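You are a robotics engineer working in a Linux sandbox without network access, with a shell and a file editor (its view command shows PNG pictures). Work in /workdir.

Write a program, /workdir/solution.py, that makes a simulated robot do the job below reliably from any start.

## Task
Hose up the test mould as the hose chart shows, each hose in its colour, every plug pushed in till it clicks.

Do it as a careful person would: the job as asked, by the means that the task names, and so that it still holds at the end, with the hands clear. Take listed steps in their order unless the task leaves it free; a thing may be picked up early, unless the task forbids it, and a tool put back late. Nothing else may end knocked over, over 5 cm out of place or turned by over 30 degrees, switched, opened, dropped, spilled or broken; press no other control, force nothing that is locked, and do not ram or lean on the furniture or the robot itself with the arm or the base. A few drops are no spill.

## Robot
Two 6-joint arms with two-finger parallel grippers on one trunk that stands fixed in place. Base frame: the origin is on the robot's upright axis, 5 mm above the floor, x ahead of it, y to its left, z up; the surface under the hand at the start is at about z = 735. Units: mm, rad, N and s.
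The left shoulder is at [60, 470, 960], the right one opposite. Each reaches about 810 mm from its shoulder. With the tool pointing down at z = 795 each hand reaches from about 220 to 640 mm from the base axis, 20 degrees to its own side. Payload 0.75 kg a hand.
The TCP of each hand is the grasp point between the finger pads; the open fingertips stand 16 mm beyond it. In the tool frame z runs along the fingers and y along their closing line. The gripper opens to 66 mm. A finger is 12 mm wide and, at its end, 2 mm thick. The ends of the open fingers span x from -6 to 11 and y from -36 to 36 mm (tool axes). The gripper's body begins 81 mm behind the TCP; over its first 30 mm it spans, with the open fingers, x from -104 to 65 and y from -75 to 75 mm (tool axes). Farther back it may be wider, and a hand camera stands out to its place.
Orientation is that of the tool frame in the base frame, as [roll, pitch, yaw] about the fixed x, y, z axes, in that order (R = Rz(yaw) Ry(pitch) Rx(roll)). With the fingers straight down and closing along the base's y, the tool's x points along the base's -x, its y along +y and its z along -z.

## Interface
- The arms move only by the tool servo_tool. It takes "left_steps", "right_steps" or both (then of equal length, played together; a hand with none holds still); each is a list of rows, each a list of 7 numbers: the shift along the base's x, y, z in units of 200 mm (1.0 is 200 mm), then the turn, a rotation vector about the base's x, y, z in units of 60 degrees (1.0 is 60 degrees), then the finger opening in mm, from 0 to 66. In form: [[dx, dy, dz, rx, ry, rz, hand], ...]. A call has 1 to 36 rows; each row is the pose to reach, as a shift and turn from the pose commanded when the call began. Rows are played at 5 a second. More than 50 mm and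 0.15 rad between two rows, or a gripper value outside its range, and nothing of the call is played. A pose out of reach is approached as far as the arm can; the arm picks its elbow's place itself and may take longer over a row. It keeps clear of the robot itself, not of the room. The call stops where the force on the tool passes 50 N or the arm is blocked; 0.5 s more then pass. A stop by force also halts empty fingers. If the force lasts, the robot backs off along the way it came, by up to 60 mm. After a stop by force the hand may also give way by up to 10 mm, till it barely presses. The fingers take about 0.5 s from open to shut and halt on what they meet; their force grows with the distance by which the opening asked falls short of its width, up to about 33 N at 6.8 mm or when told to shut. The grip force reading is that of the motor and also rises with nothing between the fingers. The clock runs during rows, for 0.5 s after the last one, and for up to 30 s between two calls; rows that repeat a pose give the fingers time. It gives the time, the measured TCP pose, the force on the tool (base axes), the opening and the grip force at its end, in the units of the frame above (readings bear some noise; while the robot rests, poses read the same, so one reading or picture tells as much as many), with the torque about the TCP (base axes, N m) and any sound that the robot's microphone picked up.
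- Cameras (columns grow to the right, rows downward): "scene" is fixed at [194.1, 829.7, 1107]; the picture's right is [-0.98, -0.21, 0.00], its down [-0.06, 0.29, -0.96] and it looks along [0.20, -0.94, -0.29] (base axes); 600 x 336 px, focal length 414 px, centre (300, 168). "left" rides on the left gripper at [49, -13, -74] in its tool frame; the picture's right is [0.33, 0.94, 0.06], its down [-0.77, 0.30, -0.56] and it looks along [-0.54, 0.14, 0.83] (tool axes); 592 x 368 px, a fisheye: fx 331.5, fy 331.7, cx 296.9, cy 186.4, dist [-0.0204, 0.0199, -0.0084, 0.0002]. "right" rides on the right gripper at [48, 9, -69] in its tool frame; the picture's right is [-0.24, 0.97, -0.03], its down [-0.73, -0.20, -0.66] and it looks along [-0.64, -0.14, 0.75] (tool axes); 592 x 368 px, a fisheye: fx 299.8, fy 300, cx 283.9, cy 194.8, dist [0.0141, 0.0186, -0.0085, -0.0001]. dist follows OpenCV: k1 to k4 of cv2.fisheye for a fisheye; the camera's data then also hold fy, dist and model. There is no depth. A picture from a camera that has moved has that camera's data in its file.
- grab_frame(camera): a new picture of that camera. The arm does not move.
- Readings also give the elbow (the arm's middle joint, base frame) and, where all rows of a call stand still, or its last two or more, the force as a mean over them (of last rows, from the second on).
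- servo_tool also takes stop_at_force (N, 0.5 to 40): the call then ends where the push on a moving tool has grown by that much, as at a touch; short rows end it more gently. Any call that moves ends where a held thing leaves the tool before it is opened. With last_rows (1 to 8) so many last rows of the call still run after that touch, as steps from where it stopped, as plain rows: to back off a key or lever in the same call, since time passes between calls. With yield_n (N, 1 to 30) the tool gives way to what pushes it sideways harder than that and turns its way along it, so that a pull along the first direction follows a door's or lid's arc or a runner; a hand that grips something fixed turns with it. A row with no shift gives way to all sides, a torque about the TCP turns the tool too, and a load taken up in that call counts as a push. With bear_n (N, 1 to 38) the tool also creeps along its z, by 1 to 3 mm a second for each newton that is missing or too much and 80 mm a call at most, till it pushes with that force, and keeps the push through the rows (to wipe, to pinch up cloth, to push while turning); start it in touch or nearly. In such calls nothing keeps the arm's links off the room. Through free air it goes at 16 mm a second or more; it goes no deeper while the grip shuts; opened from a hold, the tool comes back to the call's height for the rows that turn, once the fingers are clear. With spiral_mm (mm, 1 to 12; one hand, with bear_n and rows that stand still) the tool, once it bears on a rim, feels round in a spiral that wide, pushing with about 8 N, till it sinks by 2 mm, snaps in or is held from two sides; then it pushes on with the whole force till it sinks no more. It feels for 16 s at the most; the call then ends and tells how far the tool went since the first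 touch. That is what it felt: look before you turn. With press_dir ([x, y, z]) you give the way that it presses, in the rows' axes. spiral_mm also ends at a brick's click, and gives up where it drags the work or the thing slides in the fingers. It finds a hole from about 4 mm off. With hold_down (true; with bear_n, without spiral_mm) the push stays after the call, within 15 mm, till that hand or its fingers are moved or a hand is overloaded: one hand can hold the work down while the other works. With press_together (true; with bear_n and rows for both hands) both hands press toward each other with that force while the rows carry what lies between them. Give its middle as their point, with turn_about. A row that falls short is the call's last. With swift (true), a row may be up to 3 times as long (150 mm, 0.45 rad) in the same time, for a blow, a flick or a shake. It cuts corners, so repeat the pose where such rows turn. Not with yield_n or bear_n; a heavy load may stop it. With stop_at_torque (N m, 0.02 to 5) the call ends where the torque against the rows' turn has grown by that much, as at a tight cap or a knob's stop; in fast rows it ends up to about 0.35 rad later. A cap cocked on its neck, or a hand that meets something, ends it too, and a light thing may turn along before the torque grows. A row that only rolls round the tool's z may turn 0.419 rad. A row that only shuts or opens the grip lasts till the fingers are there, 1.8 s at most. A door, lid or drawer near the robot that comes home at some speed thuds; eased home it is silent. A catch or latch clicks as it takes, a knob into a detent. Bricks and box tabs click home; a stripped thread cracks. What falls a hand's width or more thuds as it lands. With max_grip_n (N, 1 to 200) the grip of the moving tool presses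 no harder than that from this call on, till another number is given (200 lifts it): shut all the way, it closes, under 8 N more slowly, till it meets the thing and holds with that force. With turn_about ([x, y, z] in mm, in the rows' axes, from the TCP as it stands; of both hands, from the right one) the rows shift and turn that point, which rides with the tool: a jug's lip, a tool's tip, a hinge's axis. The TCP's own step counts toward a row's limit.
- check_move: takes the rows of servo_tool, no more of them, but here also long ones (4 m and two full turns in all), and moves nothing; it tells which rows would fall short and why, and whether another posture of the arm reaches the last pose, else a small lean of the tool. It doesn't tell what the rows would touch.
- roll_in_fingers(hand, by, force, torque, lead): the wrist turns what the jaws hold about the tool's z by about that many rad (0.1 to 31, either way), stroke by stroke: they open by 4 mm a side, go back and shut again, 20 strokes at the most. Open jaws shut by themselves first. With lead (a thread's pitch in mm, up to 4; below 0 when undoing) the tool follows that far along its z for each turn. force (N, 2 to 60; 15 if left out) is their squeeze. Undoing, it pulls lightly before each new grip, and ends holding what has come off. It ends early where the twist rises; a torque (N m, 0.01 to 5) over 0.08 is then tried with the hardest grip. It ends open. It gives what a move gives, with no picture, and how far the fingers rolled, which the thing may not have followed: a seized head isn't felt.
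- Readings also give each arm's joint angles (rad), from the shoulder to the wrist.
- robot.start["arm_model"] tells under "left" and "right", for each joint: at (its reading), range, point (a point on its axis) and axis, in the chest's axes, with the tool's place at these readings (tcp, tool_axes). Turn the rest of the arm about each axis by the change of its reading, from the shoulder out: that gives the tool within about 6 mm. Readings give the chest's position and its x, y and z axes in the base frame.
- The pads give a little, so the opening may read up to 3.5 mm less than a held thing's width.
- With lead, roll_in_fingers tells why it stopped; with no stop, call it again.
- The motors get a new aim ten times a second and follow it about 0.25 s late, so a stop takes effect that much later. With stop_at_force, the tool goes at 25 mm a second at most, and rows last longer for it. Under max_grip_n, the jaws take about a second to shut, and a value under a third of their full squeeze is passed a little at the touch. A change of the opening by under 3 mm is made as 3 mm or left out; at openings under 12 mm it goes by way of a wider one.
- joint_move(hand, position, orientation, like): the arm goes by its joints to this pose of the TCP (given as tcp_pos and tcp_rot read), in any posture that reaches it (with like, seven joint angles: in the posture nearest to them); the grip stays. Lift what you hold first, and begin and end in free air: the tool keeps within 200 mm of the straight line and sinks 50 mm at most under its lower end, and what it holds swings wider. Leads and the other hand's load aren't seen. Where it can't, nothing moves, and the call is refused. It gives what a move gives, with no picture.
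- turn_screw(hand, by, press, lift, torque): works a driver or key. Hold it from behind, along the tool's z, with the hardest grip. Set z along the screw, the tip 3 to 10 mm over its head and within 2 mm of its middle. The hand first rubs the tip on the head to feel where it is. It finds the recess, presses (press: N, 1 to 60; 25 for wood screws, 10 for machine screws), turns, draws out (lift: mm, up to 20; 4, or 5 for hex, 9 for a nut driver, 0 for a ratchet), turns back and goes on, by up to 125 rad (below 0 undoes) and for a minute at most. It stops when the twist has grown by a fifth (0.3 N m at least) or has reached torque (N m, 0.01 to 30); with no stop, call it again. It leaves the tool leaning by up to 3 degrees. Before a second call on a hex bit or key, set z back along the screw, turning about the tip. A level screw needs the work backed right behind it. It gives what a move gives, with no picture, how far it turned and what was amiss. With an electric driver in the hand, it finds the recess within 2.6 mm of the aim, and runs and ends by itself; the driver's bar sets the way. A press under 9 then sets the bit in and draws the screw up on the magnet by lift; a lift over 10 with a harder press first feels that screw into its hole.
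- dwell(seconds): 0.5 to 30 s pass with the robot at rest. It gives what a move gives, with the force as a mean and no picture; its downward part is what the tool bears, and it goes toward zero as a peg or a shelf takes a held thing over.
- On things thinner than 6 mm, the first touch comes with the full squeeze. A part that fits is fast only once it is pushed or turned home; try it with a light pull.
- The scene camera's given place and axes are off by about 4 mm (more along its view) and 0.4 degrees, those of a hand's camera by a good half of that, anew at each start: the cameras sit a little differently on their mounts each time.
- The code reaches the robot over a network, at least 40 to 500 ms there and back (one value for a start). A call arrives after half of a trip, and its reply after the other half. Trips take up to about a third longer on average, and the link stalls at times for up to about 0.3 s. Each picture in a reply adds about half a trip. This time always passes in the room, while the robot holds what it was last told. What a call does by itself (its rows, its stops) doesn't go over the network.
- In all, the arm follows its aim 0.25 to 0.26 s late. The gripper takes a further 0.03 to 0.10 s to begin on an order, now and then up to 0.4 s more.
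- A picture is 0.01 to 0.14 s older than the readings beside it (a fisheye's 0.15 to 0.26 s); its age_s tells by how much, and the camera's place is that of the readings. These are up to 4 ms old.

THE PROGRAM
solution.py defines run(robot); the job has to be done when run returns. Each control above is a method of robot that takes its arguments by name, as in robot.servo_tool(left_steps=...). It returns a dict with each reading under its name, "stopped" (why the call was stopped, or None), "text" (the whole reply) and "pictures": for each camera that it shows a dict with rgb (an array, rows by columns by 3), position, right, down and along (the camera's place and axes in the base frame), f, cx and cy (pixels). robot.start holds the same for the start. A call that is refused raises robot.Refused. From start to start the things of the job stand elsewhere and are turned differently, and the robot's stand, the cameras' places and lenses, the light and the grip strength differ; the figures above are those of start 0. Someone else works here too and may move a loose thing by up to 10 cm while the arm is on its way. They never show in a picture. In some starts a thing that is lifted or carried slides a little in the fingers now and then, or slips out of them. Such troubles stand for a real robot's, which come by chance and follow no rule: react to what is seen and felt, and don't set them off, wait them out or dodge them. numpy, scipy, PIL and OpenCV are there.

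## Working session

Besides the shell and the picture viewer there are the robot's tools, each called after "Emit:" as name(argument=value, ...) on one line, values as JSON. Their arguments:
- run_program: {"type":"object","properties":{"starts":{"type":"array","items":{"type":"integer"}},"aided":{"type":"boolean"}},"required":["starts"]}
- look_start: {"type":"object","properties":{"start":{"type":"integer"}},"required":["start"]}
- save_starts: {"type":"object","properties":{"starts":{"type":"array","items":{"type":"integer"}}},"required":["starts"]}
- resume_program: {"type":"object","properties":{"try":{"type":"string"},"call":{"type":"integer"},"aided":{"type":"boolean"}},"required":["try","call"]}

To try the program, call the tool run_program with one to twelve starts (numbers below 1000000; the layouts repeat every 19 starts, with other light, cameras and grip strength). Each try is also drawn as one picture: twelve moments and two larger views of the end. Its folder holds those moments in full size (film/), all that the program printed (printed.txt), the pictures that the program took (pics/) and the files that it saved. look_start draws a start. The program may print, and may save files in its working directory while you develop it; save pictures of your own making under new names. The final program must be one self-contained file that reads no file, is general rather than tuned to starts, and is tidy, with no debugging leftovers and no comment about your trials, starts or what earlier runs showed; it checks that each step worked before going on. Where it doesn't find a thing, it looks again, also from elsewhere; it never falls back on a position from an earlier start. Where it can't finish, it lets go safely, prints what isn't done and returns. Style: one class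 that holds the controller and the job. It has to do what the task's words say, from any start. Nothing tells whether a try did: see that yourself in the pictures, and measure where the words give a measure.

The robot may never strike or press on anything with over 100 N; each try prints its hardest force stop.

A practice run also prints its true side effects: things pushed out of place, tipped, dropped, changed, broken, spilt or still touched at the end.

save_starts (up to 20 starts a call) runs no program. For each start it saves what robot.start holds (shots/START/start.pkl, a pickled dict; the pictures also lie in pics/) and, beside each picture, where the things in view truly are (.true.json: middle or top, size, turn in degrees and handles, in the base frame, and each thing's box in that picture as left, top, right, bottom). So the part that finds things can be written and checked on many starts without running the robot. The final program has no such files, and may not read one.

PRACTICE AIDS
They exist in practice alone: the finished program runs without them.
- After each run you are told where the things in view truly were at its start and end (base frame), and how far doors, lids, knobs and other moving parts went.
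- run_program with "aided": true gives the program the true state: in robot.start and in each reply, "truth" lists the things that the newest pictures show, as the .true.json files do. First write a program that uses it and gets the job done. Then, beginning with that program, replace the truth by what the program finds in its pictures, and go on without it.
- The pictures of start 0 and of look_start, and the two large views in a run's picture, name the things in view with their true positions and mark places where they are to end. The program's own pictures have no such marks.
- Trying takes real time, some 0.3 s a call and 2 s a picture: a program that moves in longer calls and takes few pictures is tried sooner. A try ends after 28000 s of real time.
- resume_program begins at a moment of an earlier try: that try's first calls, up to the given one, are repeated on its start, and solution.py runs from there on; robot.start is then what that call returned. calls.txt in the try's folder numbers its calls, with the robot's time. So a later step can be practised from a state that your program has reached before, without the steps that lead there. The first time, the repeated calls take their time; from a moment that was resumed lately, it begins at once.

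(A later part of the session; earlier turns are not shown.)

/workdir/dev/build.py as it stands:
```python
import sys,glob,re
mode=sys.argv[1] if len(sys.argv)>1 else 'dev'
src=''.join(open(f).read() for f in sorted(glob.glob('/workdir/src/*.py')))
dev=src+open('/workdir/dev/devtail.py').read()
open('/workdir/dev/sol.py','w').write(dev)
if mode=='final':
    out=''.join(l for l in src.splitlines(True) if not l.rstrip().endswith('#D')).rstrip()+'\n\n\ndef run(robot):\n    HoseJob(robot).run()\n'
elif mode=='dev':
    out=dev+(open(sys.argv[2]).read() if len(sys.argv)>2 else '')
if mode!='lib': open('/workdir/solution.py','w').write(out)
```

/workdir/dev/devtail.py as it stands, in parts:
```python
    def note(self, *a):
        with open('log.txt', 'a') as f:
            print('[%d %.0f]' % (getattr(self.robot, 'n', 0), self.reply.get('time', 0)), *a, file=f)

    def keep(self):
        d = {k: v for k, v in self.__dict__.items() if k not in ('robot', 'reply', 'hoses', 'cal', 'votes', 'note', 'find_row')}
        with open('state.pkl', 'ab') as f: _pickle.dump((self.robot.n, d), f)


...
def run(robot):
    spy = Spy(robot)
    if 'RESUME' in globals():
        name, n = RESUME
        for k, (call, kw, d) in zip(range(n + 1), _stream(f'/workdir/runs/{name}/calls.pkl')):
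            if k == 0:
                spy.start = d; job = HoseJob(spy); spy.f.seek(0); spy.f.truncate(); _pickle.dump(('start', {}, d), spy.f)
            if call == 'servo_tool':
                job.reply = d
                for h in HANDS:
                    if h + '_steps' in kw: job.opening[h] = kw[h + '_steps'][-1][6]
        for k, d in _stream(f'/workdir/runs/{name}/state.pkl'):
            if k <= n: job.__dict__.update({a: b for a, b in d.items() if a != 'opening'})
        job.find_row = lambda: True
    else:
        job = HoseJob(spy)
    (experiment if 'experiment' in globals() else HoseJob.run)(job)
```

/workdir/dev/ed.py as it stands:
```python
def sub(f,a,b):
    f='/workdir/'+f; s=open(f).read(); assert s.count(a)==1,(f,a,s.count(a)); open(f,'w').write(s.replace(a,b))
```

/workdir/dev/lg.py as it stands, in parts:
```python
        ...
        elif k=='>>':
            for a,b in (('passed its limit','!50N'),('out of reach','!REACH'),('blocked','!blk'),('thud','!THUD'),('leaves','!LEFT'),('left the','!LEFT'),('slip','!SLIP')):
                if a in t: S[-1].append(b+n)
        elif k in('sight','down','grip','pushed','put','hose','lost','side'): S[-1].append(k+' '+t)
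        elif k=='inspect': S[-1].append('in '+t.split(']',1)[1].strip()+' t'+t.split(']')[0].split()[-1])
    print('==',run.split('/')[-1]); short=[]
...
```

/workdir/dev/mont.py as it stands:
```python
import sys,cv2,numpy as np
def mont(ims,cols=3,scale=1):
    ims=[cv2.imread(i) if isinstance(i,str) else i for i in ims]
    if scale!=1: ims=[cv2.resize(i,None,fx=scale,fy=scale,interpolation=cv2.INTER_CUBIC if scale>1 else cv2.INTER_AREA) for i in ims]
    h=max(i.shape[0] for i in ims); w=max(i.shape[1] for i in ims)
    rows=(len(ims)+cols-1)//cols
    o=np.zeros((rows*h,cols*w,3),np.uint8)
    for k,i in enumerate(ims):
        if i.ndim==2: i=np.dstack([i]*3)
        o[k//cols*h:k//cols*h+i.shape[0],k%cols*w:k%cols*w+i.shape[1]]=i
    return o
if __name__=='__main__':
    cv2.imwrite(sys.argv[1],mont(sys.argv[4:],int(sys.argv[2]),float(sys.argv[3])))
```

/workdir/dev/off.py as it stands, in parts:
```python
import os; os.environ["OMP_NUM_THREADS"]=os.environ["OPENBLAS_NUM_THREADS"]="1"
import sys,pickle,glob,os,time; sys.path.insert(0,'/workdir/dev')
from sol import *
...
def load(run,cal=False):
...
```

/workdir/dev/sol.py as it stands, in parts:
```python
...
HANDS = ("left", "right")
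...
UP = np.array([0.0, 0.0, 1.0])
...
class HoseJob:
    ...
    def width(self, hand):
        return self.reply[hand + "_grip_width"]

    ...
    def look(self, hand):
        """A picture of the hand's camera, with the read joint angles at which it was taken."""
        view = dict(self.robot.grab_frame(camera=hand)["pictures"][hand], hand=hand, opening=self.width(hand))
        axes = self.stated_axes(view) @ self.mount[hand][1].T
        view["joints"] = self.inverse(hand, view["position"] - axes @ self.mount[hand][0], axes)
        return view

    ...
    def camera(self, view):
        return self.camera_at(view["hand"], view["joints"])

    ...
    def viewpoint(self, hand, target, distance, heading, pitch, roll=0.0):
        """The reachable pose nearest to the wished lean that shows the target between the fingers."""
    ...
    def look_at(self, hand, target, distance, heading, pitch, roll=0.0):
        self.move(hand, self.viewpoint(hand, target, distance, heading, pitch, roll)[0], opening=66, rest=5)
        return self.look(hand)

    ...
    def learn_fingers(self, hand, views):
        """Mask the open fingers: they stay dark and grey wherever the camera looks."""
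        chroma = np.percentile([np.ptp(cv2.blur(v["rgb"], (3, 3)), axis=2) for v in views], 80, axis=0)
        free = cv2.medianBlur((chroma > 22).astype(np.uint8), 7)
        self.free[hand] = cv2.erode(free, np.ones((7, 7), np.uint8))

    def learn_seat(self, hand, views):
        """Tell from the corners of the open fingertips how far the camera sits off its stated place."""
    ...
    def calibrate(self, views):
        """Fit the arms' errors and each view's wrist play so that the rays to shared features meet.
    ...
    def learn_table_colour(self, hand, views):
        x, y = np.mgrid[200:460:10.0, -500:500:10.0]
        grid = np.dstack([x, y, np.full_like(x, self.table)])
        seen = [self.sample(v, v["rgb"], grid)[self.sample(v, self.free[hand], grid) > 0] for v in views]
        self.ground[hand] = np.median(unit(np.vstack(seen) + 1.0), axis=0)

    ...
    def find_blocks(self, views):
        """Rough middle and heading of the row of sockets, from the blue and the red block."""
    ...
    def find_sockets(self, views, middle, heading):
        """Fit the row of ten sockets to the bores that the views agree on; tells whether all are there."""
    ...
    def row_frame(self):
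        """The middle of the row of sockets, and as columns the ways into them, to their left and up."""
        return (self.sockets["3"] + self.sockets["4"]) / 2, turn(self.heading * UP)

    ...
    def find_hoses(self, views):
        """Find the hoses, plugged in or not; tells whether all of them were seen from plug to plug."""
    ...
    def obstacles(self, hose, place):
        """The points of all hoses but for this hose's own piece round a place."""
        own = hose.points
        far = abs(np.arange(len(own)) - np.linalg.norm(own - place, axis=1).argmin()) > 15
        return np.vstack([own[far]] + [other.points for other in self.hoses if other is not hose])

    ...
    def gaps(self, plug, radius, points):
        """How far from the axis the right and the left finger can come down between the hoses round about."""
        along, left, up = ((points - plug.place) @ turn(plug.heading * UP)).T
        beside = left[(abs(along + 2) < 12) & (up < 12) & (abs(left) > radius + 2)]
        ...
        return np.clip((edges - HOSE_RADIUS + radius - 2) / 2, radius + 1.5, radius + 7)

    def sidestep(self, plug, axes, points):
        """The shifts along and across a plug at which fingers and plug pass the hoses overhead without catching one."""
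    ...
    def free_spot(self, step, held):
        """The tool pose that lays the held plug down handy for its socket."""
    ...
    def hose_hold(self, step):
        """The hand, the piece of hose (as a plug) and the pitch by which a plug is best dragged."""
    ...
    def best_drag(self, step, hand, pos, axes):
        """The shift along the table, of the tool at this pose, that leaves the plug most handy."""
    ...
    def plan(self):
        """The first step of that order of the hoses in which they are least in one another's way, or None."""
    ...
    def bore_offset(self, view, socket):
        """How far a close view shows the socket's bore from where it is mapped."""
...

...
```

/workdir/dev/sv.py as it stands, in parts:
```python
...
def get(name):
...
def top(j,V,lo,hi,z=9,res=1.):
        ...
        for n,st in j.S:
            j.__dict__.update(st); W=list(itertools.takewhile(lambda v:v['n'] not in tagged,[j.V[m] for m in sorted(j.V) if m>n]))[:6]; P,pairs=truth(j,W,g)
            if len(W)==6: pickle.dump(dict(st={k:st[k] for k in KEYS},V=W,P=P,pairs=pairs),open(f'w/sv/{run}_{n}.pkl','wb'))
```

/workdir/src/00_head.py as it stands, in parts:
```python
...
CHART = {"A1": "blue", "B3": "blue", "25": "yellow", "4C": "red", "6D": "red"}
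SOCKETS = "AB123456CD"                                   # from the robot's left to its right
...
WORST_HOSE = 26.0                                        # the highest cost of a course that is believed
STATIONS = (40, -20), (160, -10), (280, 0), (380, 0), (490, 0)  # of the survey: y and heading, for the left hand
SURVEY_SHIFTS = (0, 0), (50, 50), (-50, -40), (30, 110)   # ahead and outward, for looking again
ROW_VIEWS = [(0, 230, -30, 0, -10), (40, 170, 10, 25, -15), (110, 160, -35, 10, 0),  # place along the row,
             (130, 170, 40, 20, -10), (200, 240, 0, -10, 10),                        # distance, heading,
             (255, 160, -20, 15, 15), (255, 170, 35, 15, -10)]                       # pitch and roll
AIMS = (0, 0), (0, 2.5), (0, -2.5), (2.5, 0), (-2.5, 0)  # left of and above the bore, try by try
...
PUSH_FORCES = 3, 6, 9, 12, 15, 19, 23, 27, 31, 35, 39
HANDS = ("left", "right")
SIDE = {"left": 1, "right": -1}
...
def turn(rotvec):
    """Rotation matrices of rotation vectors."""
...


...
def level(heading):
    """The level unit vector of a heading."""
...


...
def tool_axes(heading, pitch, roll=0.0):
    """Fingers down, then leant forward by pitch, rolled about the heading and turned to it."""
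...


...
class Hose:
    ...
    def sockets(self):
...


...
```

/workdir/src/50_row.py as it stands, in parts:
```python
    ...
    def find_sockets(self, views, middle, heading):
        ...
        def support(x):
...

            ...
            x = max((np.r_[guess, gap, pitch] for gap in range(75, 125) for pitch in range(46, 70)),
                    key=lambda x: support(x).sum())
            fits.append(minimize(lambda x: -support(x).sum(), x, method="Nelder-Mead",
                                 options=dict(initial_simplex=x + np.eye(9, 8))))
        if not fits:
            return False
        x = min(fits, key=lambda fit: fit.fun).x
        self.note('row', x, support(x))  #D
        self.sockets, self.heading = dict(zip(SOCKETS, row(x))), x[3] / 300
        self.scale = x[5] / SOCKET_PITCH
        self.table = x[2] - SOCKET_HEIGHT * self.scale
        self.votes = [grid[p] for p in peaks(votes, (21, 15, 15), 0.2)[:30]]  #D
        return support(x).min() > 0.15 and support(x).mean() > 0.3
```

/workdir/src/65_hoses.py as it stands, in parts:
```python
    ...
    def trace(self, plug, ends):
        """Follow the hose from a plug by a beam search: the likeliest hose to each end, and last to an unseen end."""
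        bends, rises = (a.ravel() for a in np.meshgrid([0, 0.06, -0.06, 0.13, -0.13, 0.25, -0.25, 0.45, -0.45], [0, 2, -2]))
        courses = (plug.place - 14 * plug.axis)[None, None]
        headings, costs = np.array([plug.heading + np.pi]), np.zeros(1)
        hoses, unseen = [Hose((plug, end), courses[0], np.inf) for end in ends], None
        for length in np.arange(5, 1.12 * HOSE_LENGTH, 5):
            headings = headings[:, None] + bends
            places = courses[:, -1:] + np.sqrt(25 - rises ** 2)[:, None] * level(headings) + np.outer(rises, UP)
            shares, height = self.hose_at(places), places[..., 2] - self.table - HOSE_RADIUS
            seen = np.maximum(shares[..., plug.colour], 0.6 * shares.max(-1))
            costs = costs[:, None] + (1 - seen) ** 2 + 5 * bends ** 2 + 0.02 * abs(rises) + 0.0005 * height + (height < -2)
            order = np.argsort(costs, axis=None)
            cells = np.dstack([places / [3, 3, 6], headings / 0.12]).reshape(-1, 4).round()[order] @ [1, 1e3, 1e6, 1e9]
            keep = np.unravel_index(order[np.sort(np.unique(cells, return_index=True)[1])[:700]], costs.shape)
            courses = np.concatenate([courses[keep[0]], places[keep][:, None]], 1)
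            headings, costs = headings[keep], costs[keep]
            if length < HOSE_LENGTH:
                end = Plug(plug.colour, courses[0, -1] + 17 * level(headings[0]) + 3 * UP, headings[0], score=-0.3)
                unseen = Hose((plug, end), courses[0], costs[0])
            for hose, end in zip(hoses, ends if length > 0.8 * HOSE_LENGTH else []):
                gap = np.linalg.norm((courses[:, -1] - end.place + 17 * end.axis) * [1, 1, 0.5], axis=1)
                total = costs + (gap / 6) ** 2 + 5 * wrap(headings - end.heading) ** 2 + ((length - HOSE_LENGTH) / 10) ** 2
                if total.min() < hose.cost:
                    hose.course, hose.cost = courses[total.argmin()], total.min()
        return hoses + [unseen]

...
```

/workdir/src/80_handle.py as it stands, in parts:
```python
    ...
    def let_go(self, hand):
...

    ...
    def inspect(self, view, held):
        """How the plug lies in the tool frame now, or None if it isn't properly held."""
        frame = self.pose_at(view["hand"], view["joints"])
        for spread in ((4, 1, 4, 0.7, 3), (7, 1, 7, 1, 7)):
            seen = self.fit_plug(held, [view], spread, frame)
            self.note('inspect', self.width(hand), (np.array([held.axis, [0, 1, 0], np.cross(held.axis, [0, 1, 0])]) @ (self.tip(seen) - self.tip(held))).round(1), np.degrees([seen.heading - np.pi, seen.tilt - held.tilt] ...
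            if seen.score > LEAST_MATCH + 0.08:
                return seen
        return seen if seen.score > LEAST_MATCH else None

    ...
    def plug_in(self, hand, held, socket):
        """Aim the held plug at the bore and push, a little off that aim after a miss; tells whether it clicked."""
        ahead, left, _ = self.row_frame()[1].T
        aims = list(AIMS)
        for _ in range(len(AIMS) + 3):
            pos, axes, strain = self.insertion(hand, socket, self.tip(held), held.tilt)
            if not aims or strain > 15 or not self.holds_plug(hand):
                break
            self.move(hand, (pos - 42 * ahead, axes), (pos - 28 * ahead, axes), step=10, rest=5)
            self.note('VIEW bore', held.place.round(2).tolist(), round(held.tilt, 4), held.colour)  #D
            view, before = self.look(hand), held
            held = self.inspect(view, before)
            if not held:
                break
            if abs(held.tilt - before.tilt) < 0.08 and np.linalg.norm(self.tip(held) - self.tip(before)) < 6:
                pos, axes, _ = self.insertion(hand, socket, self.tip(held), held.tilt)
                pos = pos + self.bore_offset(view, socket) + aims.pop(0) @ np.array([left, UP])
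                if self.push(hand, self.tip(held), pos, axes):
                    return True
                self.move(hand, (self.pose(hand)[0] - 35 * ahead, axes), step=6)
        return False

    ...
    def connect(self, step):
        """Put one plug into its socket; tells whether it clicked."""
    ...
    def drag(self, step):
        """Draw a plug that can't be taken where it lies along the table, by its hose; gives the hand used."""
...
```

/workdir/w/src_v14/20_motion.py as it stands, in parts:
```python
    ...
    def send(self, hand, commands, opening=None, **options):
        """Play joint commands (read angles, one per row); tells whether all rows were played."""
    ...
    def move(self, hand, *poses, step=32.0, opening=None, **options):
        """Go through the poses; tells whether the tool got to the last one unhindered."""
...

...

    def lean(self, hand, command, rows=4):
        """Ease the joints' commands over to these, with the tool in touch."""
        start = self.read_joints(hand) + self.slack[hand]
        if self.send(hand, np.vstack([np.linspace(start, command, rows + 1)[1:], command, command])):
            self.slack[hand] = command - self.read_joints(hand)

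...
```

View /workdir/w/a.png

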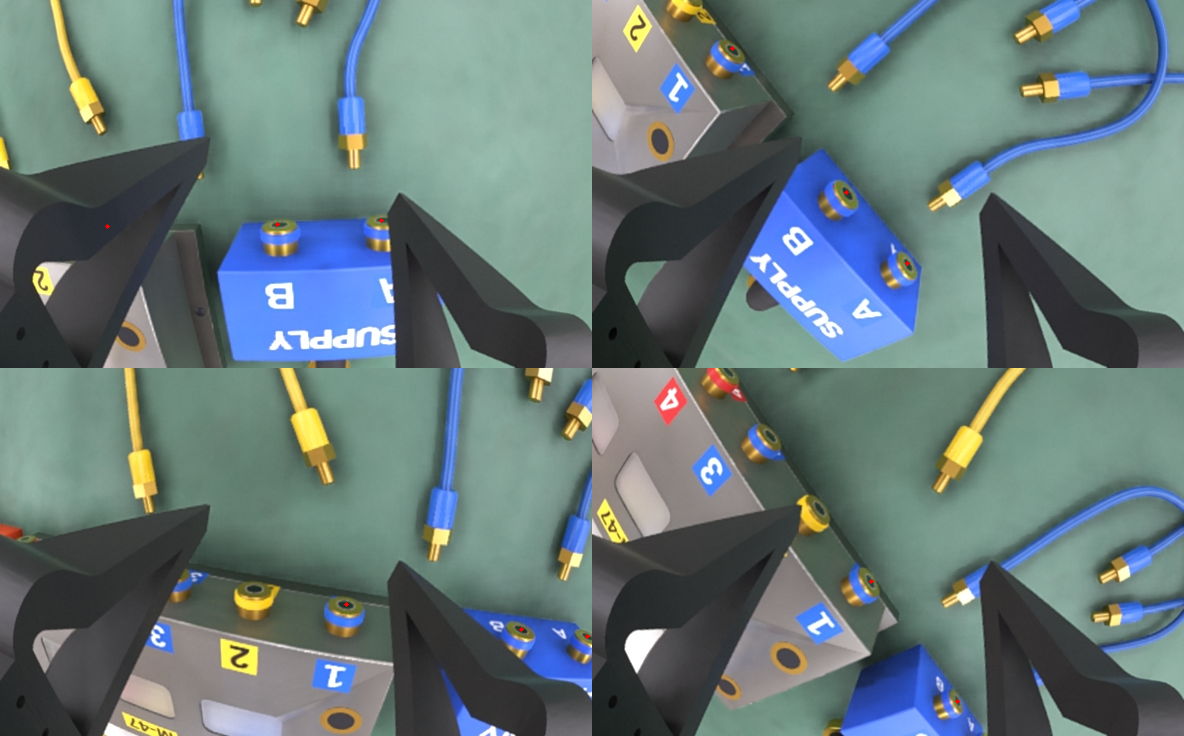

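```bash
cd /workdir && cat > dev/t38.py <<'E'
from off import *
j,V=load('014_start9')
for h in HANDS:
    own=[v for v in V if v['hand']==h]; j.learn_fingers(h,own[:3]); j.learn_table_colour(h,own[:3]); j.learn_fingers(h,own); j.learn_seat(h,own)
j.calibrate(V); j.note=print; r=j.find_blocks(V); print(r); t0=time.time(); print(j.find_sockets(V,*r),time.time()-t0); print((j.sockets['A']-r[0])@turn(r[1]*UP))
print(j.find_sockets(V,j.row_frame()[0],j.heading))
for v in sorted(V,key=lambda v:np.linalg.norm(j.camera(v)[0]-j.sockets['A']))[:6]:
    for s in 'AB': j.bore_offset(v,s)
E
python3 dev/t38.py
```

```text
(array([505.63, -37.1 , 789.5 ]), -0.1586552621864014)
row [513.19 -18.31 790.97 -47.6   -1.94  49.5  104.    55.02] [0.14 0.52 0.54 0.6  0.6  0.61 0.6  0.57 0.54 0.48]
False 8.719248056411743
[  4.5  302.53  -0.36]
row [513.2  -18.25 791.12 -47.6   -1.96  49.37 104.25  55.27] [0.19 0.48 0.55 0.58 0.62 0.59 0.6  0.57 0.53 0.49]
True
bore [0.2 1.2 0. ] 0.29
bore [0.2 1.  0.2] 0.82
bore [0.2 1.  0. ] 0.81
bore [0.1 0.7 0. ] 0.83
bore [0.4 2.7 8. ] 0.2
bore [ 0.   0.  -0.2] 0.83
bore [-0.8 -4.9  0.2] 0.2
bore [-0.1 -0.5  0. ] 0.68
bore [-0.8 -5.2 -8. ] 0.18
bore [0.  0.  0.5] 0.72
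bore [ -2.5 -15.8 -16. ] 0.0
bore [ -2.5 -15.8 -16. ] 0.0
```

```bash
cd /workdir && cat > src/90_job.py <<'E'

    # ---------------------------------------------------------------- the job

    def station(self, hand, y, heading, ahead=0, outward=0):
        target = np.array([370 + ahead, SIDE[hand] * (y + outward), self.table])
        return self.viewpoint(hand, target, 370, *np.radians([SIDE[hand] * heading, -25]))[0]

    def withdraw(self, hand):
        self.move(hand, self.station(hand, *STATIONS[-1]), opening=66)

    def survey(self, first, attempt):
        """Pictures of the whole table from above, from other places at each attempt; both hands end out of the way."""
        views = []
        for hand in sorted(HANDS, key=lambda hand: hand != first):
            for station in STATIONS:
                self.move(hand, self.station(hand, *station, *SURVEY_SHIFTS[attempt % len(SURVEY_SHIFTS)]), opening=66, rest=5)
                views.append(self.look(hand))
        return views

    def view_row(self, hand, middle, heading):
        """Close pictures of this hand's half of the row of sockets, and of the table before it."""
        side, left = SIDE[hand], level(heading + np.pi / 2)
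        views = [self.look_at(hand, middle + side * along * left, distance, *np.radians([side * swing, pitch, side * roll]) + [heading, 0, 0])
                 for along, distance, swing, pitch, roll in ROW_VIEWS]
        views += [self.look_at(hand, np.array([400, side * y, self.table]), 260, *np.radians([-20 * side, -15])) for y in (380, 190, 0)]
        self.withdraw(hand)
        return views

    def find_row(self, attempt):
        """Calibrate the arms and find the sockets; tells whether that worked."""
        for hand in HANDS:
            self.withdraw(hand)
        views = self.survey("left", attempt)
        for hand in HANDS:
            own = [view for view in views if view["hand"] == hand]
            self.learn_fingers(hand, own)
            self.learn_table_colour(hand, own)
        row = self.find_blocks(views)
        if not row:
            return False
        for hand in HANDS:
            views += self.view_row(hand, *row)
            own = [view for view in views if view["hand"] == hand]
            self.learn_fingers(hand, own)
            self.learn_seat(hand, own)
        counts = self.calibrate(views)
        self.note('cal', counts)  #D
        return np.median(counts) > 20 and self.find_sockets(views, *self.find_blocks(views) or row)

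    def hose_up(self):
        """Look the table over and put one plug in, again and again, till all are in or nothing helps."""
        hand, setbacks = "left", 0
        for _ in range(MOST_ROUNDS):
            self.keep()  #D
            views = self.survey(hand, setbacks)
            if not self.find_hoses(views):
                self.note('AGAIN')  #D
                self.find_hoses(views + self.survey(hand, setbacks + 1))
            if len(self.filled) == len(SOCKETS) or setbacks > MOST_SETBACKS:
                return
            step, setbacks = self.plan(), setbacks + 1
            if not step:
                continue
            hand = step.hand
            self.failures[step.socket] += 1
            if step.strain > 10 or self.failures[step.socket] % 3 == 0:
                hand = self.drag(step)
            elif self.connect(step):
                self.filled.add(step.socket)
                self.failures[step.socket] = setbacks = 0

    def run(self):
        try:
            if any(self.find_row(attempt) for attempt in range(len(SURVEY_SHIFTS))):
                self.hose_up()
            else:
                print("The sockets weren't found.")
        except self.robot.Refused as refusal:
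            print("The robot refused a move:", refusal)
        for hand in HANDS:
            if self.opening[hand] < 30:
                self.let_go(hand)
            self.withdraw(hand)
        for link, colour in CHART.items():
            if not any(hose.sockets == set(link) and hose.cost < WORST_HOSE for hose in self.hoses):
                print(f"Not done: the {colour} hose from {link[0]} to {link[1]}.")
        self.note('END', ''.join(sorted(self.filled)))  #D
E
python3 - <<'E'
import sys; sys.path.insert(0,'/workdir/dev')
from ed import sub
sub('src/00_head.py','HANDS = (','MOST_ROUNDS, MOST_SETBACKS = 40, 9                        # in all, and in a row\nHANDS = (')
sub('src/00_head.py','(255, 160, -20, 15, 15), (255, 170, 35, 15, -10)]','(285, 160, -20, 15, 15), (255, 170, 35, 15, -10)]')
sub('src/50_row.py','''        self.sockets, self.heading = dict''','''        if np.sort(support(x))[1] < 0.2 or support(x).mean() < 0.3:
            return False
        self.sockets, self.heading = dict''')
sub('src/50_row.py','return support(x).min() > 0.15 and support(x).mean() > 0.3','return True')
sub('src/20_motion.py','''    def lean(self, hand, command, rows=4):''','''    def lean(self, hand, command):''')
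sub('src/20_motion.py','''        if self.send(hand, np.vstack(''','''        rows = max(4, int(np.abs(command - start).max() / 0.03))
        if self.send(hand, np.vstack(''')
sub('src/80_handle.py',"self.note('inspect', self.width(hand)","self.note('inspect', view['opening']")
sub('dev/devtail.py',"'hoses', 'cal'","'hoses', 'hose_map', 'cal'"); sub('dev/devtail.py','job.find_row = lambda: True','job.find_row = lambda attempt: True')
sub('dev/lg.py',"S[-1].append('in '+t.split(']',1)[1].strip()+' t'+t.split(']')[0].split()[-1])","S[-1].append('in '+t)")
sub('dev/lg.py',"('blocked','!blk'),","('blocked','!blk'),('touch','!STOP'),")
E
grep -h '>>' runs/014_start*/log.txt | sed 's/^[^>]*>>//; s/[0-9.-]\+/N/g' | sort | uniq -c | sort -rn | cut -c1-330; cat dev/fake.py
```

```text
   1015  ['stops so far: N']
    296  ['stops so far: N, the hardest at N N']
     19  ['stops so far: N', 'stopped in row N (right hand): the arm was blocked; the commanded pose is now the measured one']
     17  ['heard: snap', 'stops so far: N']
     15  ['heard: snap']
     11  ['stops so far: N', "stopped in row N (right hand): the force on the tool changed by as much as was asked; the commanded pose now lies on the row's line, as far along as the tool got"]
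     11  ['stops so far: N', "stopped in row N (left hand): the force on the tool changed by as much as was asked; the commanded pose now lies on the row's line, as far along as the tool got"]
      7  ['stops so far: N', 'stopped in row N (left hand): the arm was blocked; the commanded pose is now the measured one']
      6  ["stopped in row N (right hand): the force on the tool changed by as much as was asked; the commanded pose now lies on the row's line, as far along as the tool got"]
      6  ["stopped in row N (left hand): the force on the tool changed by as much as was asked; the commanded pose now lies on the row's line, as far along as the tool got"]
      4  ['heard: snap', 'stops so far: N, the hardest at N N']
      4  ['heard: snap', 'stops so far: N', 'stopped in row N (right hand): the arm was blocked; the commanded pose is now the measured one']
      3  ['stops so far: N, the hardest at N N', 'stopped in row N (left hand): the arm was blocked; the commanded pose is now the measured one']
      3  ['stops so far: N, the hardest at N N', "stopped in row N (right hand): the force on the tool changed by as much as was asked; the commanded pose now lies on the row's line, as far along as the tool got"]
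      3  ['stops so far: N, the hardest at N N', "stopped in row N (left hand): the force on the tool changed by as much as was asked; the commanded pose now lies on the row's line, as far along as the tool got"]
      3  ['heard: snap', 'stops so far: N', 'stopped in row N (left hand): the arm was blocked; the commanded pose is now the measured one']
      2  ['stops so far: N, the hardest at N N', 'stopped in row N (left hand): the force on the tool passed its limit at N N (the readings are from after the stop); the commanded pose is now the measured one']
      1  ['stops so far: N, the hardest at N N', 'stopped in row N (right hand): the held thing left the tool; the commanded pose is now the measured one']
      1  ['stops so far: N, the hardest at N N', 'stopped in row N (left hand): the held thing left the tool; the commanded pose is now the measured one']
import sys,pickle,os; sys.path.insert(0,'/workdir'); import importlib
import numpy as np
from scipy.spatial.transform import Rotation as Rot
import solution as S
class Fake:
    Refused=RuntimeError
    def __init__(s,n):
        s.start=pickle.load(open(f'/workdir/shots/{n}/start.pkl','rb')); s.d={k:v for k,v in s.start.items() if k!='pictures'}; s.j=S.HoseJob(s)
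    def servo_tool(s,**kw):
        s.d=dict(s.d)
        for h in S.HANDS:
            if h+'_steps' in kw:
                r=np.vstack([np.zeros(7),kw[h+'_steps']]); assert len(r)<=37
                assert np.linalg.norm(np.diff(r[:,:3],axis=0),axis=1).max()*200<50
                R=Rot.from_rotvec(r[:,3:6]*np.pi/3); assert (R[1:]*R[:-1].inv()).magnitude().max()<.15
                s.d[h+'_tcp_pos']=s.d[h+'_tcp_pos']+r[-1,:3]*200; Q=R[-1]*Rot.from_euler('xyz',s.d[h+'_tcp_rot']); s.d[h+'_tcp_rot']=Q.as_euler('xyz')
                print(h,len(r),s.d[h+'_tcp_pos'].round(),Q.as_matrix()[:,2].round(2),s.j.inverse(h,s.d[h+'_tcp_pos'],Q.as_matrix()).round(2))
        return s.d
    def grab_frame(s,camera): return dict(text='',pictures=s.start['pictures'])
n=int(sys.argv[1]); os.makedirs(f'/tmp/start{n}',exist_ok=True); os.chdir(f'/tmp/start{n}'); S.run(Fake(n))
```

```bash
cd /workdir && sed -i "s/('touch','!STOP')/('as was asked','!STOP')/" dev/lg.py && python3 dev/build.py dev && cat > dev/t39.py <<'E'
from sv import *
for name in sys.argv[1:]:
    j,V=get(name); j.find_hoses(V); j.failures=Counter(); j.note=lambda *a:print('  ',*a); s=j.plan(); pts=j.obstacles(s.hose,s.plug.place); axes=tool_axes(s.plug.heading,s.pitch)
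    t0=time.time(); print(name,s.socket,j.sidestep(s.plug,axes,pts).round().tolist(),j.gaps(s.plug,8,pts),time.time()-t0)
    hand,hold,pitch=j.hose_hold(s); print('  hold',hand,(hold.place-s.plug.place).round(),j.best_drag(s,hand,hold.place+8*UP,tool_axes(hold.heading,pitch)),'spot',(j.free_spot(s,replace(s.plug,tilt=s.pitch))[0]-j.sockets[s.socket]).round(),time.time()-t0)
    for h in j.hoses:
        if len(h.sockets)==2: print('  z',h.sockets,(h.course[::6,2]-j.table).round())
a=tool_axes(0.,.6); print((a@turn([0,.1,0]))[:,2],a[:,2])
E
python3 dev/t39.py 014_start0_335 014_start0_539 014_start5_694 014_start8_349
```

```text
   plan [('2', 'l', 40, 2.1, 0.62), ('1', 'l', 10, 0.1, 1.39), ('A', 'l', 5, 0.7, 1.7)]
014_start0_335 2 [[0.0, 0.0, 0.0], [-7.0, 19.0, 0.0]] [15. 15.] 0.08271336555480957
  hold right [-128.  -36.    3.] [-45.96  38.57   0.  ] spot [-92.  18. -29.] 0.1760725975036621
  z {'B', '3'} [46. 42. 36. 34. 30. 24. 24. 24. 26. 26. 30. 38. 40. 40.]
  z {'4', 'C'} [48. 46. 42. 36. 32. 26. 24. 24. 24. 24. 30. 34. 38. 40.]
  z {'6', 'D'} [48. 48. 42. 36. 34. 30. 24. 26. 28. 32. 38. 42. 44. 44.]
   plan [('2', 'l', 40, 11.5, 2.26)]
014_start0_539 2 [[10.0, -17.0, 0.0], [-39.0, -23.0, -0.0]] [15. 15.] 0.0846717357635498
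  hold left [-72.  85.  -3.] [-68.94  57.85   0.  ] spot [-111.  -43.  -29.] 0.18534016609191895
  z {'A', '1'} [45. 39. 39. 35. 29. 23. 23. 23. 23. 27. 31. 31. 31. 33.]
  z {'B', '3'} [46. 42. 36. 32. 26. 24. 24. 26. 38. 44. 46. 48. 46.]
  z {'4', 'C'} [48. 46. 42. 36. 32. 24. 24. 24. 24. 28. 32. 38. 38.]
  z {'6', 'D'} [48. 48. 44. 40. 36. 30. 24. 24. 30. 38. 38. 38. 38.]
   plan [('1', 'l', 20, 20.2, 4.13), ('C', 'r', 15, 0.1, 4.82), ('4', 'r', 15, 0.0, 5.12)]
014_start5_694 1 [[-40.0, -21.0, -0.0], [-9.0, 18.0, 0.0]] [15. 15.] 0.08848071098327637
  hold left [-80. -39.  -1.] [-45.   -77.94   0.  ] spot [-88.   4. -27.] 0.1850423812866211
  z {'B', '3'} [45. 45. 45. 39. 33. 25. 21. 21. 21. 23. 27. 29. 31. 35.]
  z {'5', '2'} [45. 45. 43. 39. 33. 33. 33. 33. 33. 37. 41. 41. 41.]
  z {'6', 'D'} [45. 45. 39. 39. 31. 25. 21. 21. 21. 21. 27. 35. 35.]
   plan [('4', 'r', 20, 0.4, 0.95), ('3', 'l', 20, 0.6, 1.35), ('6', 'r', 15, 0.0, 2.02), ('5', 'r', 20, 0.5, 2.31), ('2', 'l', 20, 0.1, 2.33)]
014_start8_349 4 [[0.0, 0.0, 0.0], [-0.0, 0.0, 0.0]] [15. 15.] 0.08684587478637695
  hold right [-29.  -7.  -2.] [-26.81  22.5    0.  ] spot [-93. -26. -24.] 0.19049549102783203
  z {'A', '1'} [42. 40. 34. 30. 22. 22. 22. 20. 16. 10. 18. 24. 24. 32.]
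[ 0.48  0.   -0.88] [ 0.56  0.   -0.83]
```

```bash
cd /workdir && python3 - <<'E'
import sys; sys.path.insert(0,'/workdir/dev')
from ed import sub
sub('src/65_hoses.py','np.linalg.norm((courses[:, -1] - end.place + 17 * end.axis) * [1, 1, 0.5], axis=1)','np.linalg.norm(courses[:, -1] - end.place + 17 * end.axis, axis=1)')
E
python3 dev/build.py dev
```

```text
(no output)
```

Emit:
run_program(starts=[5,8,9,13], aided=true)

```text
start 5: the program ran to its end; ended at 1186 s after 617 calls; force stops 0; side effects: none; picture: runs/015_start5/film.png
truly, at the start (base frame, mm): blue water hose middle [415.0, 283.0, 743.0]; blue hose plug middle [505.0, 391.0, 746.0], turned -60.0 degrees; blue hose plug middle [541.0, 251.0, 746.0], turned -77.0 degrees; blue water hose middle [375.0, 37.0, 742.0]; blue hose plug middle [478.0, 107.0, 746.0], turned -77.0 degrees; blue hose plug middle [500.0, 10.0, 746.0], turned -77.0 degrees; yellow water hose middle [322.0, -122.0, 743.0]; yellow hose plug middle [390.0, -22.0, 746.0], turned -64.0 degrees; yellow hose plug middle [449.0, -99.0, 746.0], turned -57.0 degrees; red water hose middle [296.0, -245.0, 743.0]; red hose plug middle [407.0, -181.0, 746.0], turned -81.0 degrees; red hose plug middle [411.0, -261.0, 746.0], turned -69.0 degrees; red water hose middle [287.0, -380.0, 743.0]; red hose plug middle [403.0, -320.0, 746.0], turned -88.0 degrees; red hose plug middle [399.0, -423.0, 746.0], turned -78.0 degrees
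truly, at the end (base frame, mm): blue water hose middle [408.0, 128.0, 763.0]; blue hose plug middle [522.0, 202.0, 783.0], turned -92.0 degrees; blue hose plug middle [515.0, 45.0, 783.0], turned -93.0 degrees; blue water hose middle [408.0, 51.0, 766.0]; blue hose plug middle [520.0, 146.0, 783.0], turned -91.0 degrees; blue hose plug middle [511.0, -55.0, 783.0], turned -94.0 degrees; yellow water hose middle [398.0, -76.0, 767.0]; yellow hose plug middle [513.0, -6.0, 783.0], turned -92.0 degrees; yellow hose plug middle [506.0, -155.0, 783.0], turned -93.0 degrees; red water hose middle [389.0, -277.0, 765.0]; red hose plug middle [504.0, -205.0, 783.0], turned -93.0 degrees; red hose plug middle [497.0, -363.0, 783.0], turned -94.0 degrees; red water hose middle [395.0, -201.0, 769.0]

start 8: the program ran to its end; ended at 1414 s after 584 calls; force stops 0; side effects: none; picture: runs/015_start8/film.png
truly, at the start (base frame, mm): blue water hose middle [338.0, 325.0, 745.0]; blue hose plug middle [427.0, 249.0, 745.0], turned -152.0 degrees; blue hose plug middle [381.0, 217.0, 745.0], turned -138.0 degrees; blue water hose middle [406.0, 246.0, 741.0]; blue hose plug middle [524.0, 279.0, 744.0], turned -98.0 degrees; blue hose plug middle [514.0, 182.0, 744.0], turned -98.0 degrees; yellow water hose middle [430.0, 111.0, 741.0]; yellow hose plug middle [520.0, 11.0, 744.0], turned -163.0 degrees; yellow hose plug middle [370.0, -11.0, 744.0], turned 178.0 degrees; red water hose middle [296.0, -211.0, 741.0]; red hose plug middle [388.0, -125.0, 744.0], turned -71.0 degrees; red hose plug middle [421.0, -230.0, 744.0], turned -75.0 degrees; red water hose middle [407.0, -385.0, 741.0]; red hose plug middle [524.0, -350.0, 744.0],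 turned -95.0 degrees; red hose plug middle [517.0, -433.0, 744.0], turned -90.0 degrees
truly, at the end (base frame, mm): blue water hose middle [449.0, 208.0, 759.0]; blue hose plug middle [545.0, 112.0, 778.0], turned -100.0 degrees; blue water hose middle [442.0, 139.0, 766.0]; blue hose plug middle [562.0, 224.0, 779.0], turned -99.0 degrees; blue hose plug middle [530.0, 21.0, 779.0], turned -101.0 degrees; yellow water hose middle [418.0, 16.0, 759.0]; yellow hose plug middle [538.0, 66.0, 779.0], turned -99.0 degrees; yellow hose plug middle [516.0, -71.0, 778.0], turned -99.0 degrees; red water hose middle [403.0, -110.0, 766.0]; red hose plug middle [523.0, -25.0, 779.0], turned -98.0 degrees; red hose plug middle [492.0, -228.0, 779.0], turned -100.0 degrees; red water hose middle [389.0, -181.0, 760.0]; red hose plug middle [509.0, -117.0, 779.0], turned -98.0 degrees; red hose plug middle [484.0, -280.0, 778.0], turned -100.0 degrees

start 9: the program ran to its end; ended at 2091 s after 934 calls; force stops 9, the hardest at 54 N; side effects: none; picture: runs/015_start9/film.png
truly, at the start (base frame, mm): blue water hose middle [313.0, 287.0, 751.0]; blue hose plug middle [427.0, 255.0, 755.0], turned -125.0 degrees; blue hose plug middle [405.0, 223.0, 755.0], turned -103.0 degrees; blue water hose middle [401.0, 237.0, 756.0]; blue hose plug middle [516.0, 260.0, 755.0], turned -97.0 degrees; blue hose plug middle [503.0, 161.0, 755.0], turned -96.0 degrees; yellow water hose middle [351.0, 14.0, 751.0]; yellow hose plug middle [458.0, 90.0, 755.0], turned -72.0 degrees; yellow hose plug middle [471.0, -28.0, 755.0], turned -86.0 degrees; red water hose middle [281.0, -246.0, 751.0]; red hose plug middle [325.0, -111.0, 755.0], turned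 -43.0 degrees; red hose plug middle [424.0, -259.0, 755.0], turned -71.0 degrees; red water hose middle [356.0, -391.0, 751.0]; red hose plug middle [490.0, -344.0, 755.0], turned -95.0 degrees; red hose plug middle [435.0, -506.0, 755.0], turned -120.0 degrees
truly, at the end (base frame, mm): blue water hose middle [424.0, 136.0, 774.0]; blue hose plug middle [543.0, 211.0, 791.0], turned -98.0 degrees; blue hose plug middle [512.0, 11.0, 792.0], turned -101.0 degrees; blue water hose middle [452.0, 153.0, 788.0]; blue hose plug middle [551.0, 265.0, 792.0], turned -96.0 degrees; blue hose plug middle [526.0, 108.0, 791.0], turned -97.0 degrees; yellow water hose middle [403.0, 1.0, 767.0]; yellow hose plug middle [520.0, 60.0, 792.0], turned -100.0 degrees; yellow hose plug middle [496.0, -87.0, 791.0], turned -99.0 degrees; red water hose middle [386.0, -116.0, 771.0]; red hose plug middle [505.0, -39.0, 791.0], turned -97.0 degrees; red hose plug middle [474.0, -238.0, 792.0], turned -101.0 degrees; red water hose middle [409.0, -162.0, 783.0]; red hose plug middle [490.0, -136.0, 792.0], turned -98.0 degrees; red hose plug middle [464.0, -292.0, 792.0], turned -102.0 degrees
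Not done: the blue hose from A to 1.
Not done: the blue hose from B to 3.
Not done: the red hose from 6 to D.

start 13: the program ran to its end; ended at 1143 s after 565 calls; force stops 0; side effects: none; picture: runs/015_start13/film.png
truly, at the start (base frame, mm): blue water hose middle [457.0, 328.0, 753.0]; blue hose plug middle [567.0, 408.0, 756.0], turned -79.0 degrees; blue hose plug middle [573.0, 257.0, 756.0], turned -96.0 degrees; blue water hose middle [375.0, 121.0, 753.0]; blue hose plug middle [488.0, 176.0, 756.0], turned -87.0 degrees; blue hose plug middle [492.0, 76.0, 756.0], turned -87.0 degrees; yellow water hose middle [354.0, -101.0, 757.0]; yellow hose plug middle [487.0, -94.0, 757.0], turned -114.0 degrees; yellow hose plug middle [415.0, -224.0, 756.0], turned -130.0 degrees; red water hose middle [272.0, -27.0, 753.0]; red hose plug middle [377.0, -67.0, 756.0], turned -131.0 degrees; red hose plug middle [367.0, -90.0, 756.0], turned -105.0 degrees; red water hose middle [291.0, -434.0, 753.0]; red hose plug middle [397.0, -368.0, 756.0], turned -82.0 degrees; red hose plug middle [411.0, -467.0, 756.0], turned -82.0 degrees
truly, at the end (base frame, mm): blue water hose middle [449.0, 154.0, 776.0]; blue hose plug middle [571.0, 217.0, 792.0], turned -99.0 degrees; blue hose plug middle [546.0, 58.0, 792.0], turned -100.0 degrees; blue water hose middle [440.0, 77.0, 779.0]; blue hose plug middle [562.0, 163.0, 792.0], turned -98.0 degrees; blue hose plug middle [531.0, -38.0, 792.0], turned -100.0 degrees; yellow water hose middle [446.0, -73.0, 779.0]; yellow hose plug middle [538.0, 9.0, 792.0], turned -95.0 degrees; yellow hose plug middle [516.0, -133.0, 792.0], turned -101.0 degrees; red water hose middle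 [403.0, -211.0, 779.0]; red hose plug middle [508.0, -180.0, 792.0], turned -101.0 degrees; red water hose middle [403.0, -165.0, 780.0]; red hose plug middle [523.0, -86.0, 792.0], turned -99.0 degrees; red hose plug middle [492.0, -287.0, 792.0], turned -99.0 degrees
Not done: the yellow hose from 2 to 5.
```

```bash
cd /workdir; python3 dev/lg.py 015 | cut -c1-700; for s in 5 8 9 13; do grep ' done ' runs/015_start$s/log.txt | tail -1 | cut -c1-120; done; ls runs/015_start9 runs/015_start9/film
```

```text
== 015_start13
  ok 84:D/23 134:6/23 181:5/19 225:2/23 272:3/27 325:B/19 373:1/27 420:A/19 469:4/19 514:C/23
565 END 123456ABCD
== 015_start5
  ok 84:3/27 132:B/27
181  D R 10 [404 -269 746] 20 | sight [-1 -0 3] [-0 -1] 8 0.52 | down [-1.1 -1.1 -0.7] [-10 -6 16] 30 side 0 0 | grip 16.8 0.951 [2 0 8.4] 9.7 | in 16.5 [1.2 0.7 -0.4] [-0.7 -1.7] 0.52 | pushed False 15 [-0.3 0.8 -1.5] | in 16.5 [0 -0.2 -0.2] [-0.4 0.2] 0.52 | pushed True 23 [12.4 -0.3 -1.6]
  ok 239:6/23 287:2/23 333:5/19 382:4/19
428  C R 15 [448 -241 747] -5 | sight [-2 0 4] [-1 -10] 11 0.5 | down [1.6 1.3 2.5] [-2 -3 10] 30 side 0 -5 | grip 16.8 0.951 [5.5 0 7.8] 15.5 | in 16.8 [6.1 -1.2 4.9] [2.7 -5.6] 0.53 | in 16.8 [0.2 0.2 0.2] [2.3 -0.6] 0.55 | pushed False 15 [1.9 -0.7 -3] | in 16.2 [-0.7 0.1 3.8] [2.3 -5.4] 0.54 | in 16.2 [-0.1 0.1 0.1] [2.2 -0] 0.52 | pushed True 15 [10.7 -1.2 -1.5]
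  ok 490:A/27
538 SHIFT 1 L [509 181 749] [427 140 749] | down [5.9 2.8 0] [2 2 5] 26 side 5 25 | hose grip 5.8 | hose drag [-45 -78 0]
  ok 570:1/19
617 END 123456ABCD
== 015_start8
  ok 84:5/23 133:2/23 179:4/23 226:C/23 273:1/23 322:A/27 368:3/15
412  B L 15 [486 195 745] 21 | sight [0 -1 2] [0 -10] 12 0.47 | down [-0.4 -0.9 0.9] [-10 6 8] 29 side 0 0 | grip 15.3 0.884 [3.1 0 9.7] 15.1 | !LEFT421 | lost on the way 0.0 [0.2 -1 -0.7]
  ok 443:B/27 491:D/23 536:6/23
584 END 123456ABCD
== 015_start9
84 AGAIN 
  ok 104:5/23
153 AGAIN 
  ok 173:2/19
219 AGAIN 
  ok 239:1/19 283:A/19 328:4/23
373  C R 15 [396 -207 760] -47 | sight [1 1 -1] [-0 -3] 11 0.55 | down [-1 2.3 1.6] [-6 -4 12] 30 side 0 0 | grip 16.2 0.943 [1.4 0 11] 15.0 | in 16.2 [3.6 -0.6 -0] [1 0.1] 0.49 | !blk403 | !blk404 | pushed False 39 [12.2 2.3 1.2] | in 14.2 [-10.6 -0.3 0.7] [1.8 1.3] 0.44 | in 14.2 [-0.3 -0 0] [1.9 0.5] 0.44 | pushed False 15 [1.8 2.1 -1.8] | in 14.2 [0.2 -0 0.2] [1.8 -0.9] 0.44 | !blk440 | !blk441 | pushed False 39 [2.9 1.4 -0.5] | in 14.2 [-0.9 0.3 0.1] [1.5 -0.5] 0.43 | !blk461 | !blk462 | pushed False 39 [3.3 2 -0.7] | in 14.2 [-1.3 -0.3 0.6] [1.9 -0.7] 0.42 | pushed True 23 [14.9 1.2 0]
  ok 501:D/23
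550 SHIFT 6 R [455 -257 758] [319 -194 756] | down [-0.4 0.5 0.7] [-7 -5 14] 26 side -15 -15 | hose grip 5.5 | hose drag [-45 78 0]
580  6 R 15 [428 -248 759] -20 | sight [-0 1 1] [1 -4] 12 0.52 | down [-9.4 12.8 1.5] [-14 -4 16] 30 side -30 -20 | grip 5.5 0.943 [-8.6 0 13.3] 14.5
610  3 L 15 [397 219 750] -13 | sight [-3 2 4] [-0 -0] 7 0.41 | down [3.4 -0.1 -0.8] [-4 2 9] 30 side 10 5 | grip 16.2 0.943 [6.2 0 7.2] 16.0 | in 16.2 [1.2 -0.3 -2.2] [0.6 -1.3] 0.41 | !50N625 | !50N626 | !50N627 | pushed False 3 [-14.8 30.7 -12.6] | in 16.2 [0.4 0.2 -0.1] [0.2 -0.6] 0.45 | pushed False 39 [6.1 4.8 2.9] | in 14.5 [1.6 0.6 -8.4] [1.1 16.9] 0.24 | in 14.5 [-5.6 -0.2 -7.7] [1 25.7] 0.28 | in 14.5 [-0.1 -0.4 0.6] [1.7 -0.9] 0.32 | pushed False 15 [0.1 -0.7 2.5] | in 14.5 [-0.1 -0.2 0.1] [2.5 -0.2] 0.3 | in 14.5 [2.2 -0.7 1.4] [4.4 -4.5] 0.28 | pushed False 15 [-0.9 -1 2.7] | in 14.5 [-1 0.4 -1.3] [2.7 3.7] 0.29 | in 14.5 [-2.6 0.6 -1.7] [1.8 5.7] 0.31 | in 14.5 [0.4 -0.1 0.5] [
700 SHIFT 6 R [435 -241 758] [324 -200 756] | down [-0.4 -1.4 0.9] [-8 -5 15] 26 side 0 0 | hose grip 5.5 | hose drag [-45 78 0]
731  6 R 15 [370 -322 759] -70 | sight [1 1 0] [0 -3] 12 0.56 | down [1.2 1.2 1.7] [-3 1 16] 30 side 0 0 | grip 16.2 0.943 [2.8 0 10.8] 15.1 | !LEFT740 | lost on the way 0.0 [-0.2 -0.4 -0.6]
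  ok 762:B/19
806  3 L 25 [443 67 781] -27 | sight [1 1 -2] [-0 13] 31 0.5 | down [-0 1.3 -5.6] [-4 4 4] 19 side -19 10 | grip 14.8 0.943 [-0.9 0 5.3] 24.6 | in 14.5 [-1.4 -0.9 1.2] [2.4 -5.8] 0.37 | in 14.5 [-0.7 -0.1 0.4] [2.6 -0.1] 0.37 | !blk823 | !50N825 | pushed False 3 [-9.1 26.8 -13.3] | in 14.5 [0 0.1 0.2] [2.2 -0.5] 0.35 | !50N831 | !50N834 | pushed False 3 [6.1 20.6 -11.3] | in 14.5 [-0.2 -0.4 0.1] [3.3 -0.1] 0.35 | !50N842 | !50N844 | pushed False 3 [4.7 19.9 -7.8] | in 14.2 [1.2 0.5 -1.2] [2.2 0.9] 0.42 | pushed True 23 [12.1 -1 -0.3]
884  6 R 15 [328 -343 760] -95 | sight [2 0 -2] [-0 -3] 10 0.53 | down [-0.8 -0.1 2.3] [-2 2 22] 30 side 0 0 | !50N892 | grip 16.5 0.943 [3.5 0 11.2] 15.6 | in 16.2 [1.3 0.9 -0.3] [-1.6 2.6] 0.45 | pushed True 27 [15.4 0.2 -0.4]
934 END 123456ABCD
[615 1180] done [('A1', 9.5), ('B3', 10.1), ('25', 8.5), ('4C', 7.7), ('6D', 9.2)] {'A': 1.0, 'B': 1.0, '1': 1.0, '2': 1
[582 1406] done [('A1', 8.3), ('B3', 6.1), ('25', 12.1), ('4C', 6.8), ('6D', 8.8)] {'A': 1.0, 'B': 1.0, '1': 1.0, '2': 1
[932 2084] done [('A1', 235.6), ('B3', 43.8), ('25', 13.9), ('4C', 9.9), ('6D', 2605.8)] {'A': 0.91, 'B': 0.99, '1': 0.9
[563 1137] done [('A1', 9.8), ('B3', 8.6), ('25', 605.2), ('4C', 6.6), ('6D', 8.8)] {'A': 1.0, 'B': 1.0, '1': 1.0, '2': 
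runs/015_start9:
calls.pkl
calls.txt
film
film.png
log.txt
pics
printed.txt
solution.py
state.pkl

runs/015_start9/film:
00_0s.png
01_48s.png
02_110s.png
03_182s.png
04_304s.png
05_493s.png
06_748s.png
07_974s.png
08_1206s.png
09_1408s.png
10_1736s.png
11_2091s.png
```

```bash
cd /workdir && sed -i 's/))\[:6\]; P,pairs=truth(j,W,g)/))[:10]; P,pairs=truth(j,W,g)/; s/if len(W)==6:/if len(W)>=6:/' dev/sv.py && python3 dev/sv.py 015_start9 015_start13 015_start5 015_start8 && ls w/sv | grep 015_start9 | tr '\n' ' '; grep -m6 pairs runs/015_start9/log.txt | cut -c1-330; ls w/sv | grep '015_start13\|015_start5'| tr '\n' ' '
```

```text
015_start9_133.pkl 015_start9_199.pkl 015_start9_263.pkl 015_start9_308.pkl 015_start9_353.pkl 015_start9_481.pkl 015_start9_530.pkl 015_start9_560.pkl 015_start9_590.pkl 015_start9_64.pkl 015_start9_680.pkl 015_start9_711.pkl 015_start9_742.pkl 015_start9_786.pkl 015_start9_864.pkl 015_start9_912.pkl [84 191] pairs margin 6.8 [(6.0, ('', array([495., 156., 752.]), -6, 1.03), ('', array([510., 256., 750.]), -7, 0.96))]
[84 191] pairs margin 8.9 [(5.9, ('', array([457., -34., 761.]), 4, 1.2), ('', array([445.,  80., 761.]), 17, 1.2))]
[84 191] pairs margin 10.2 [(3.9, ('', array([ 315., -124.,  759.]), 47, 1.08), ('', array([ 410., -266.,  758.]), 18, 1.1)), (4.1, ('', array([ 475., -347.,  757.]), -6, 1.04), ('', array([ 421., -504.,  758.]), -31, 1.1))]
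[104 238] pairs margin 8.4 [(6.7, ('', array([494., 156., 752.]), -6, 1.04), ('', array([508., 257., 753.]), -8, 1.01))]
[104 238] pairs margin 10.0 [(4.6, ('', array([446.,  80., 760.]), 17, 1.23), ('', array([458., -35., 760.]), 3, 1.21))]
[104 238] pairs margin 10.2 [(4.1, ('', array([ 422., -505.,  757.]), -31, 1.09), ('', array([ 475., -347.,  758.]), -5, 1.12)), (4.1, ('', array([ 315., -124.,  758.]), 47, 1.08), ('', array([ 410., -266.,  759.]), 19, 1.1))]
015_start13_114.pkl 015_start13_161.pkl 015_start13_205.pkl 015_start13_252.pkl 015_start13_305.pkl 015_start13_353.pkl 015_start13_400.pkl 015_start13_449.pkl 015_start13_494.pkl 015_start13_543.pkl 015_start13_64.pkl 015_start5_112.pkl 015_start5_161.pkl 015_start5_219.pkl 015_start5_267.pkl 015_start5_313.pkl 015_start5_362.pkl 015_start5_408.pkl 015_start5_470.pkl 015_start5_518.pkl 015_start5_550.pkl 015_start5_595.pkl 015_start5_64.pkl 
```

```bash
cd /workdir && cat > dev/t31.py <<'E'
"""draw surveys: t31.py name...  (RUN_startS_n or just n for the same run); N=1: no tracing"""
from sv import *
from multiprocessing import Pool
def one(name):
    j,V=get(name); j.note=lambda *a:print('  ',*a) if a[0]=='pairs' and os.environ.get('V') else 0; j.hoses=[]
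    if not os.environ.get('N'): j.find_hoses(V)
    m=j.row_frame()[0]; im,px=top(j,V,m[:2]-[330,440],m[:2]+[70,440],z=22,res=1.2)
    for h in j.hoses:
        for p in h.course[::2]: cv2.circle(im,px(p),1,(255,255,255) if p[2]<j.table+18 else (0,0,0),-1)
        for e in h.ends: cv2.circle(im,px(e.place),4,(255,255,255))
    for p in j.P:
        if not p.socket: cv2.circle(im,px(p.place),22,(255,0,255))
    cv2.putText(im,name,(5,325),0,.6,(255,255,255)); return im
N=[]
for a in sys.argv[1:]: N.append(a if '_' in a else N[-1].rsplit('_',1)[0]+'_'+a)
cv2.imwrite('w/a.png',mont(Pool(2).map(one,N),2))
E
N=1 python3 dev/t31.py 015_start9_64 353 530 590 680 786 864 912 015_start13_543 015_start5_518
```

```text
(no output)
```

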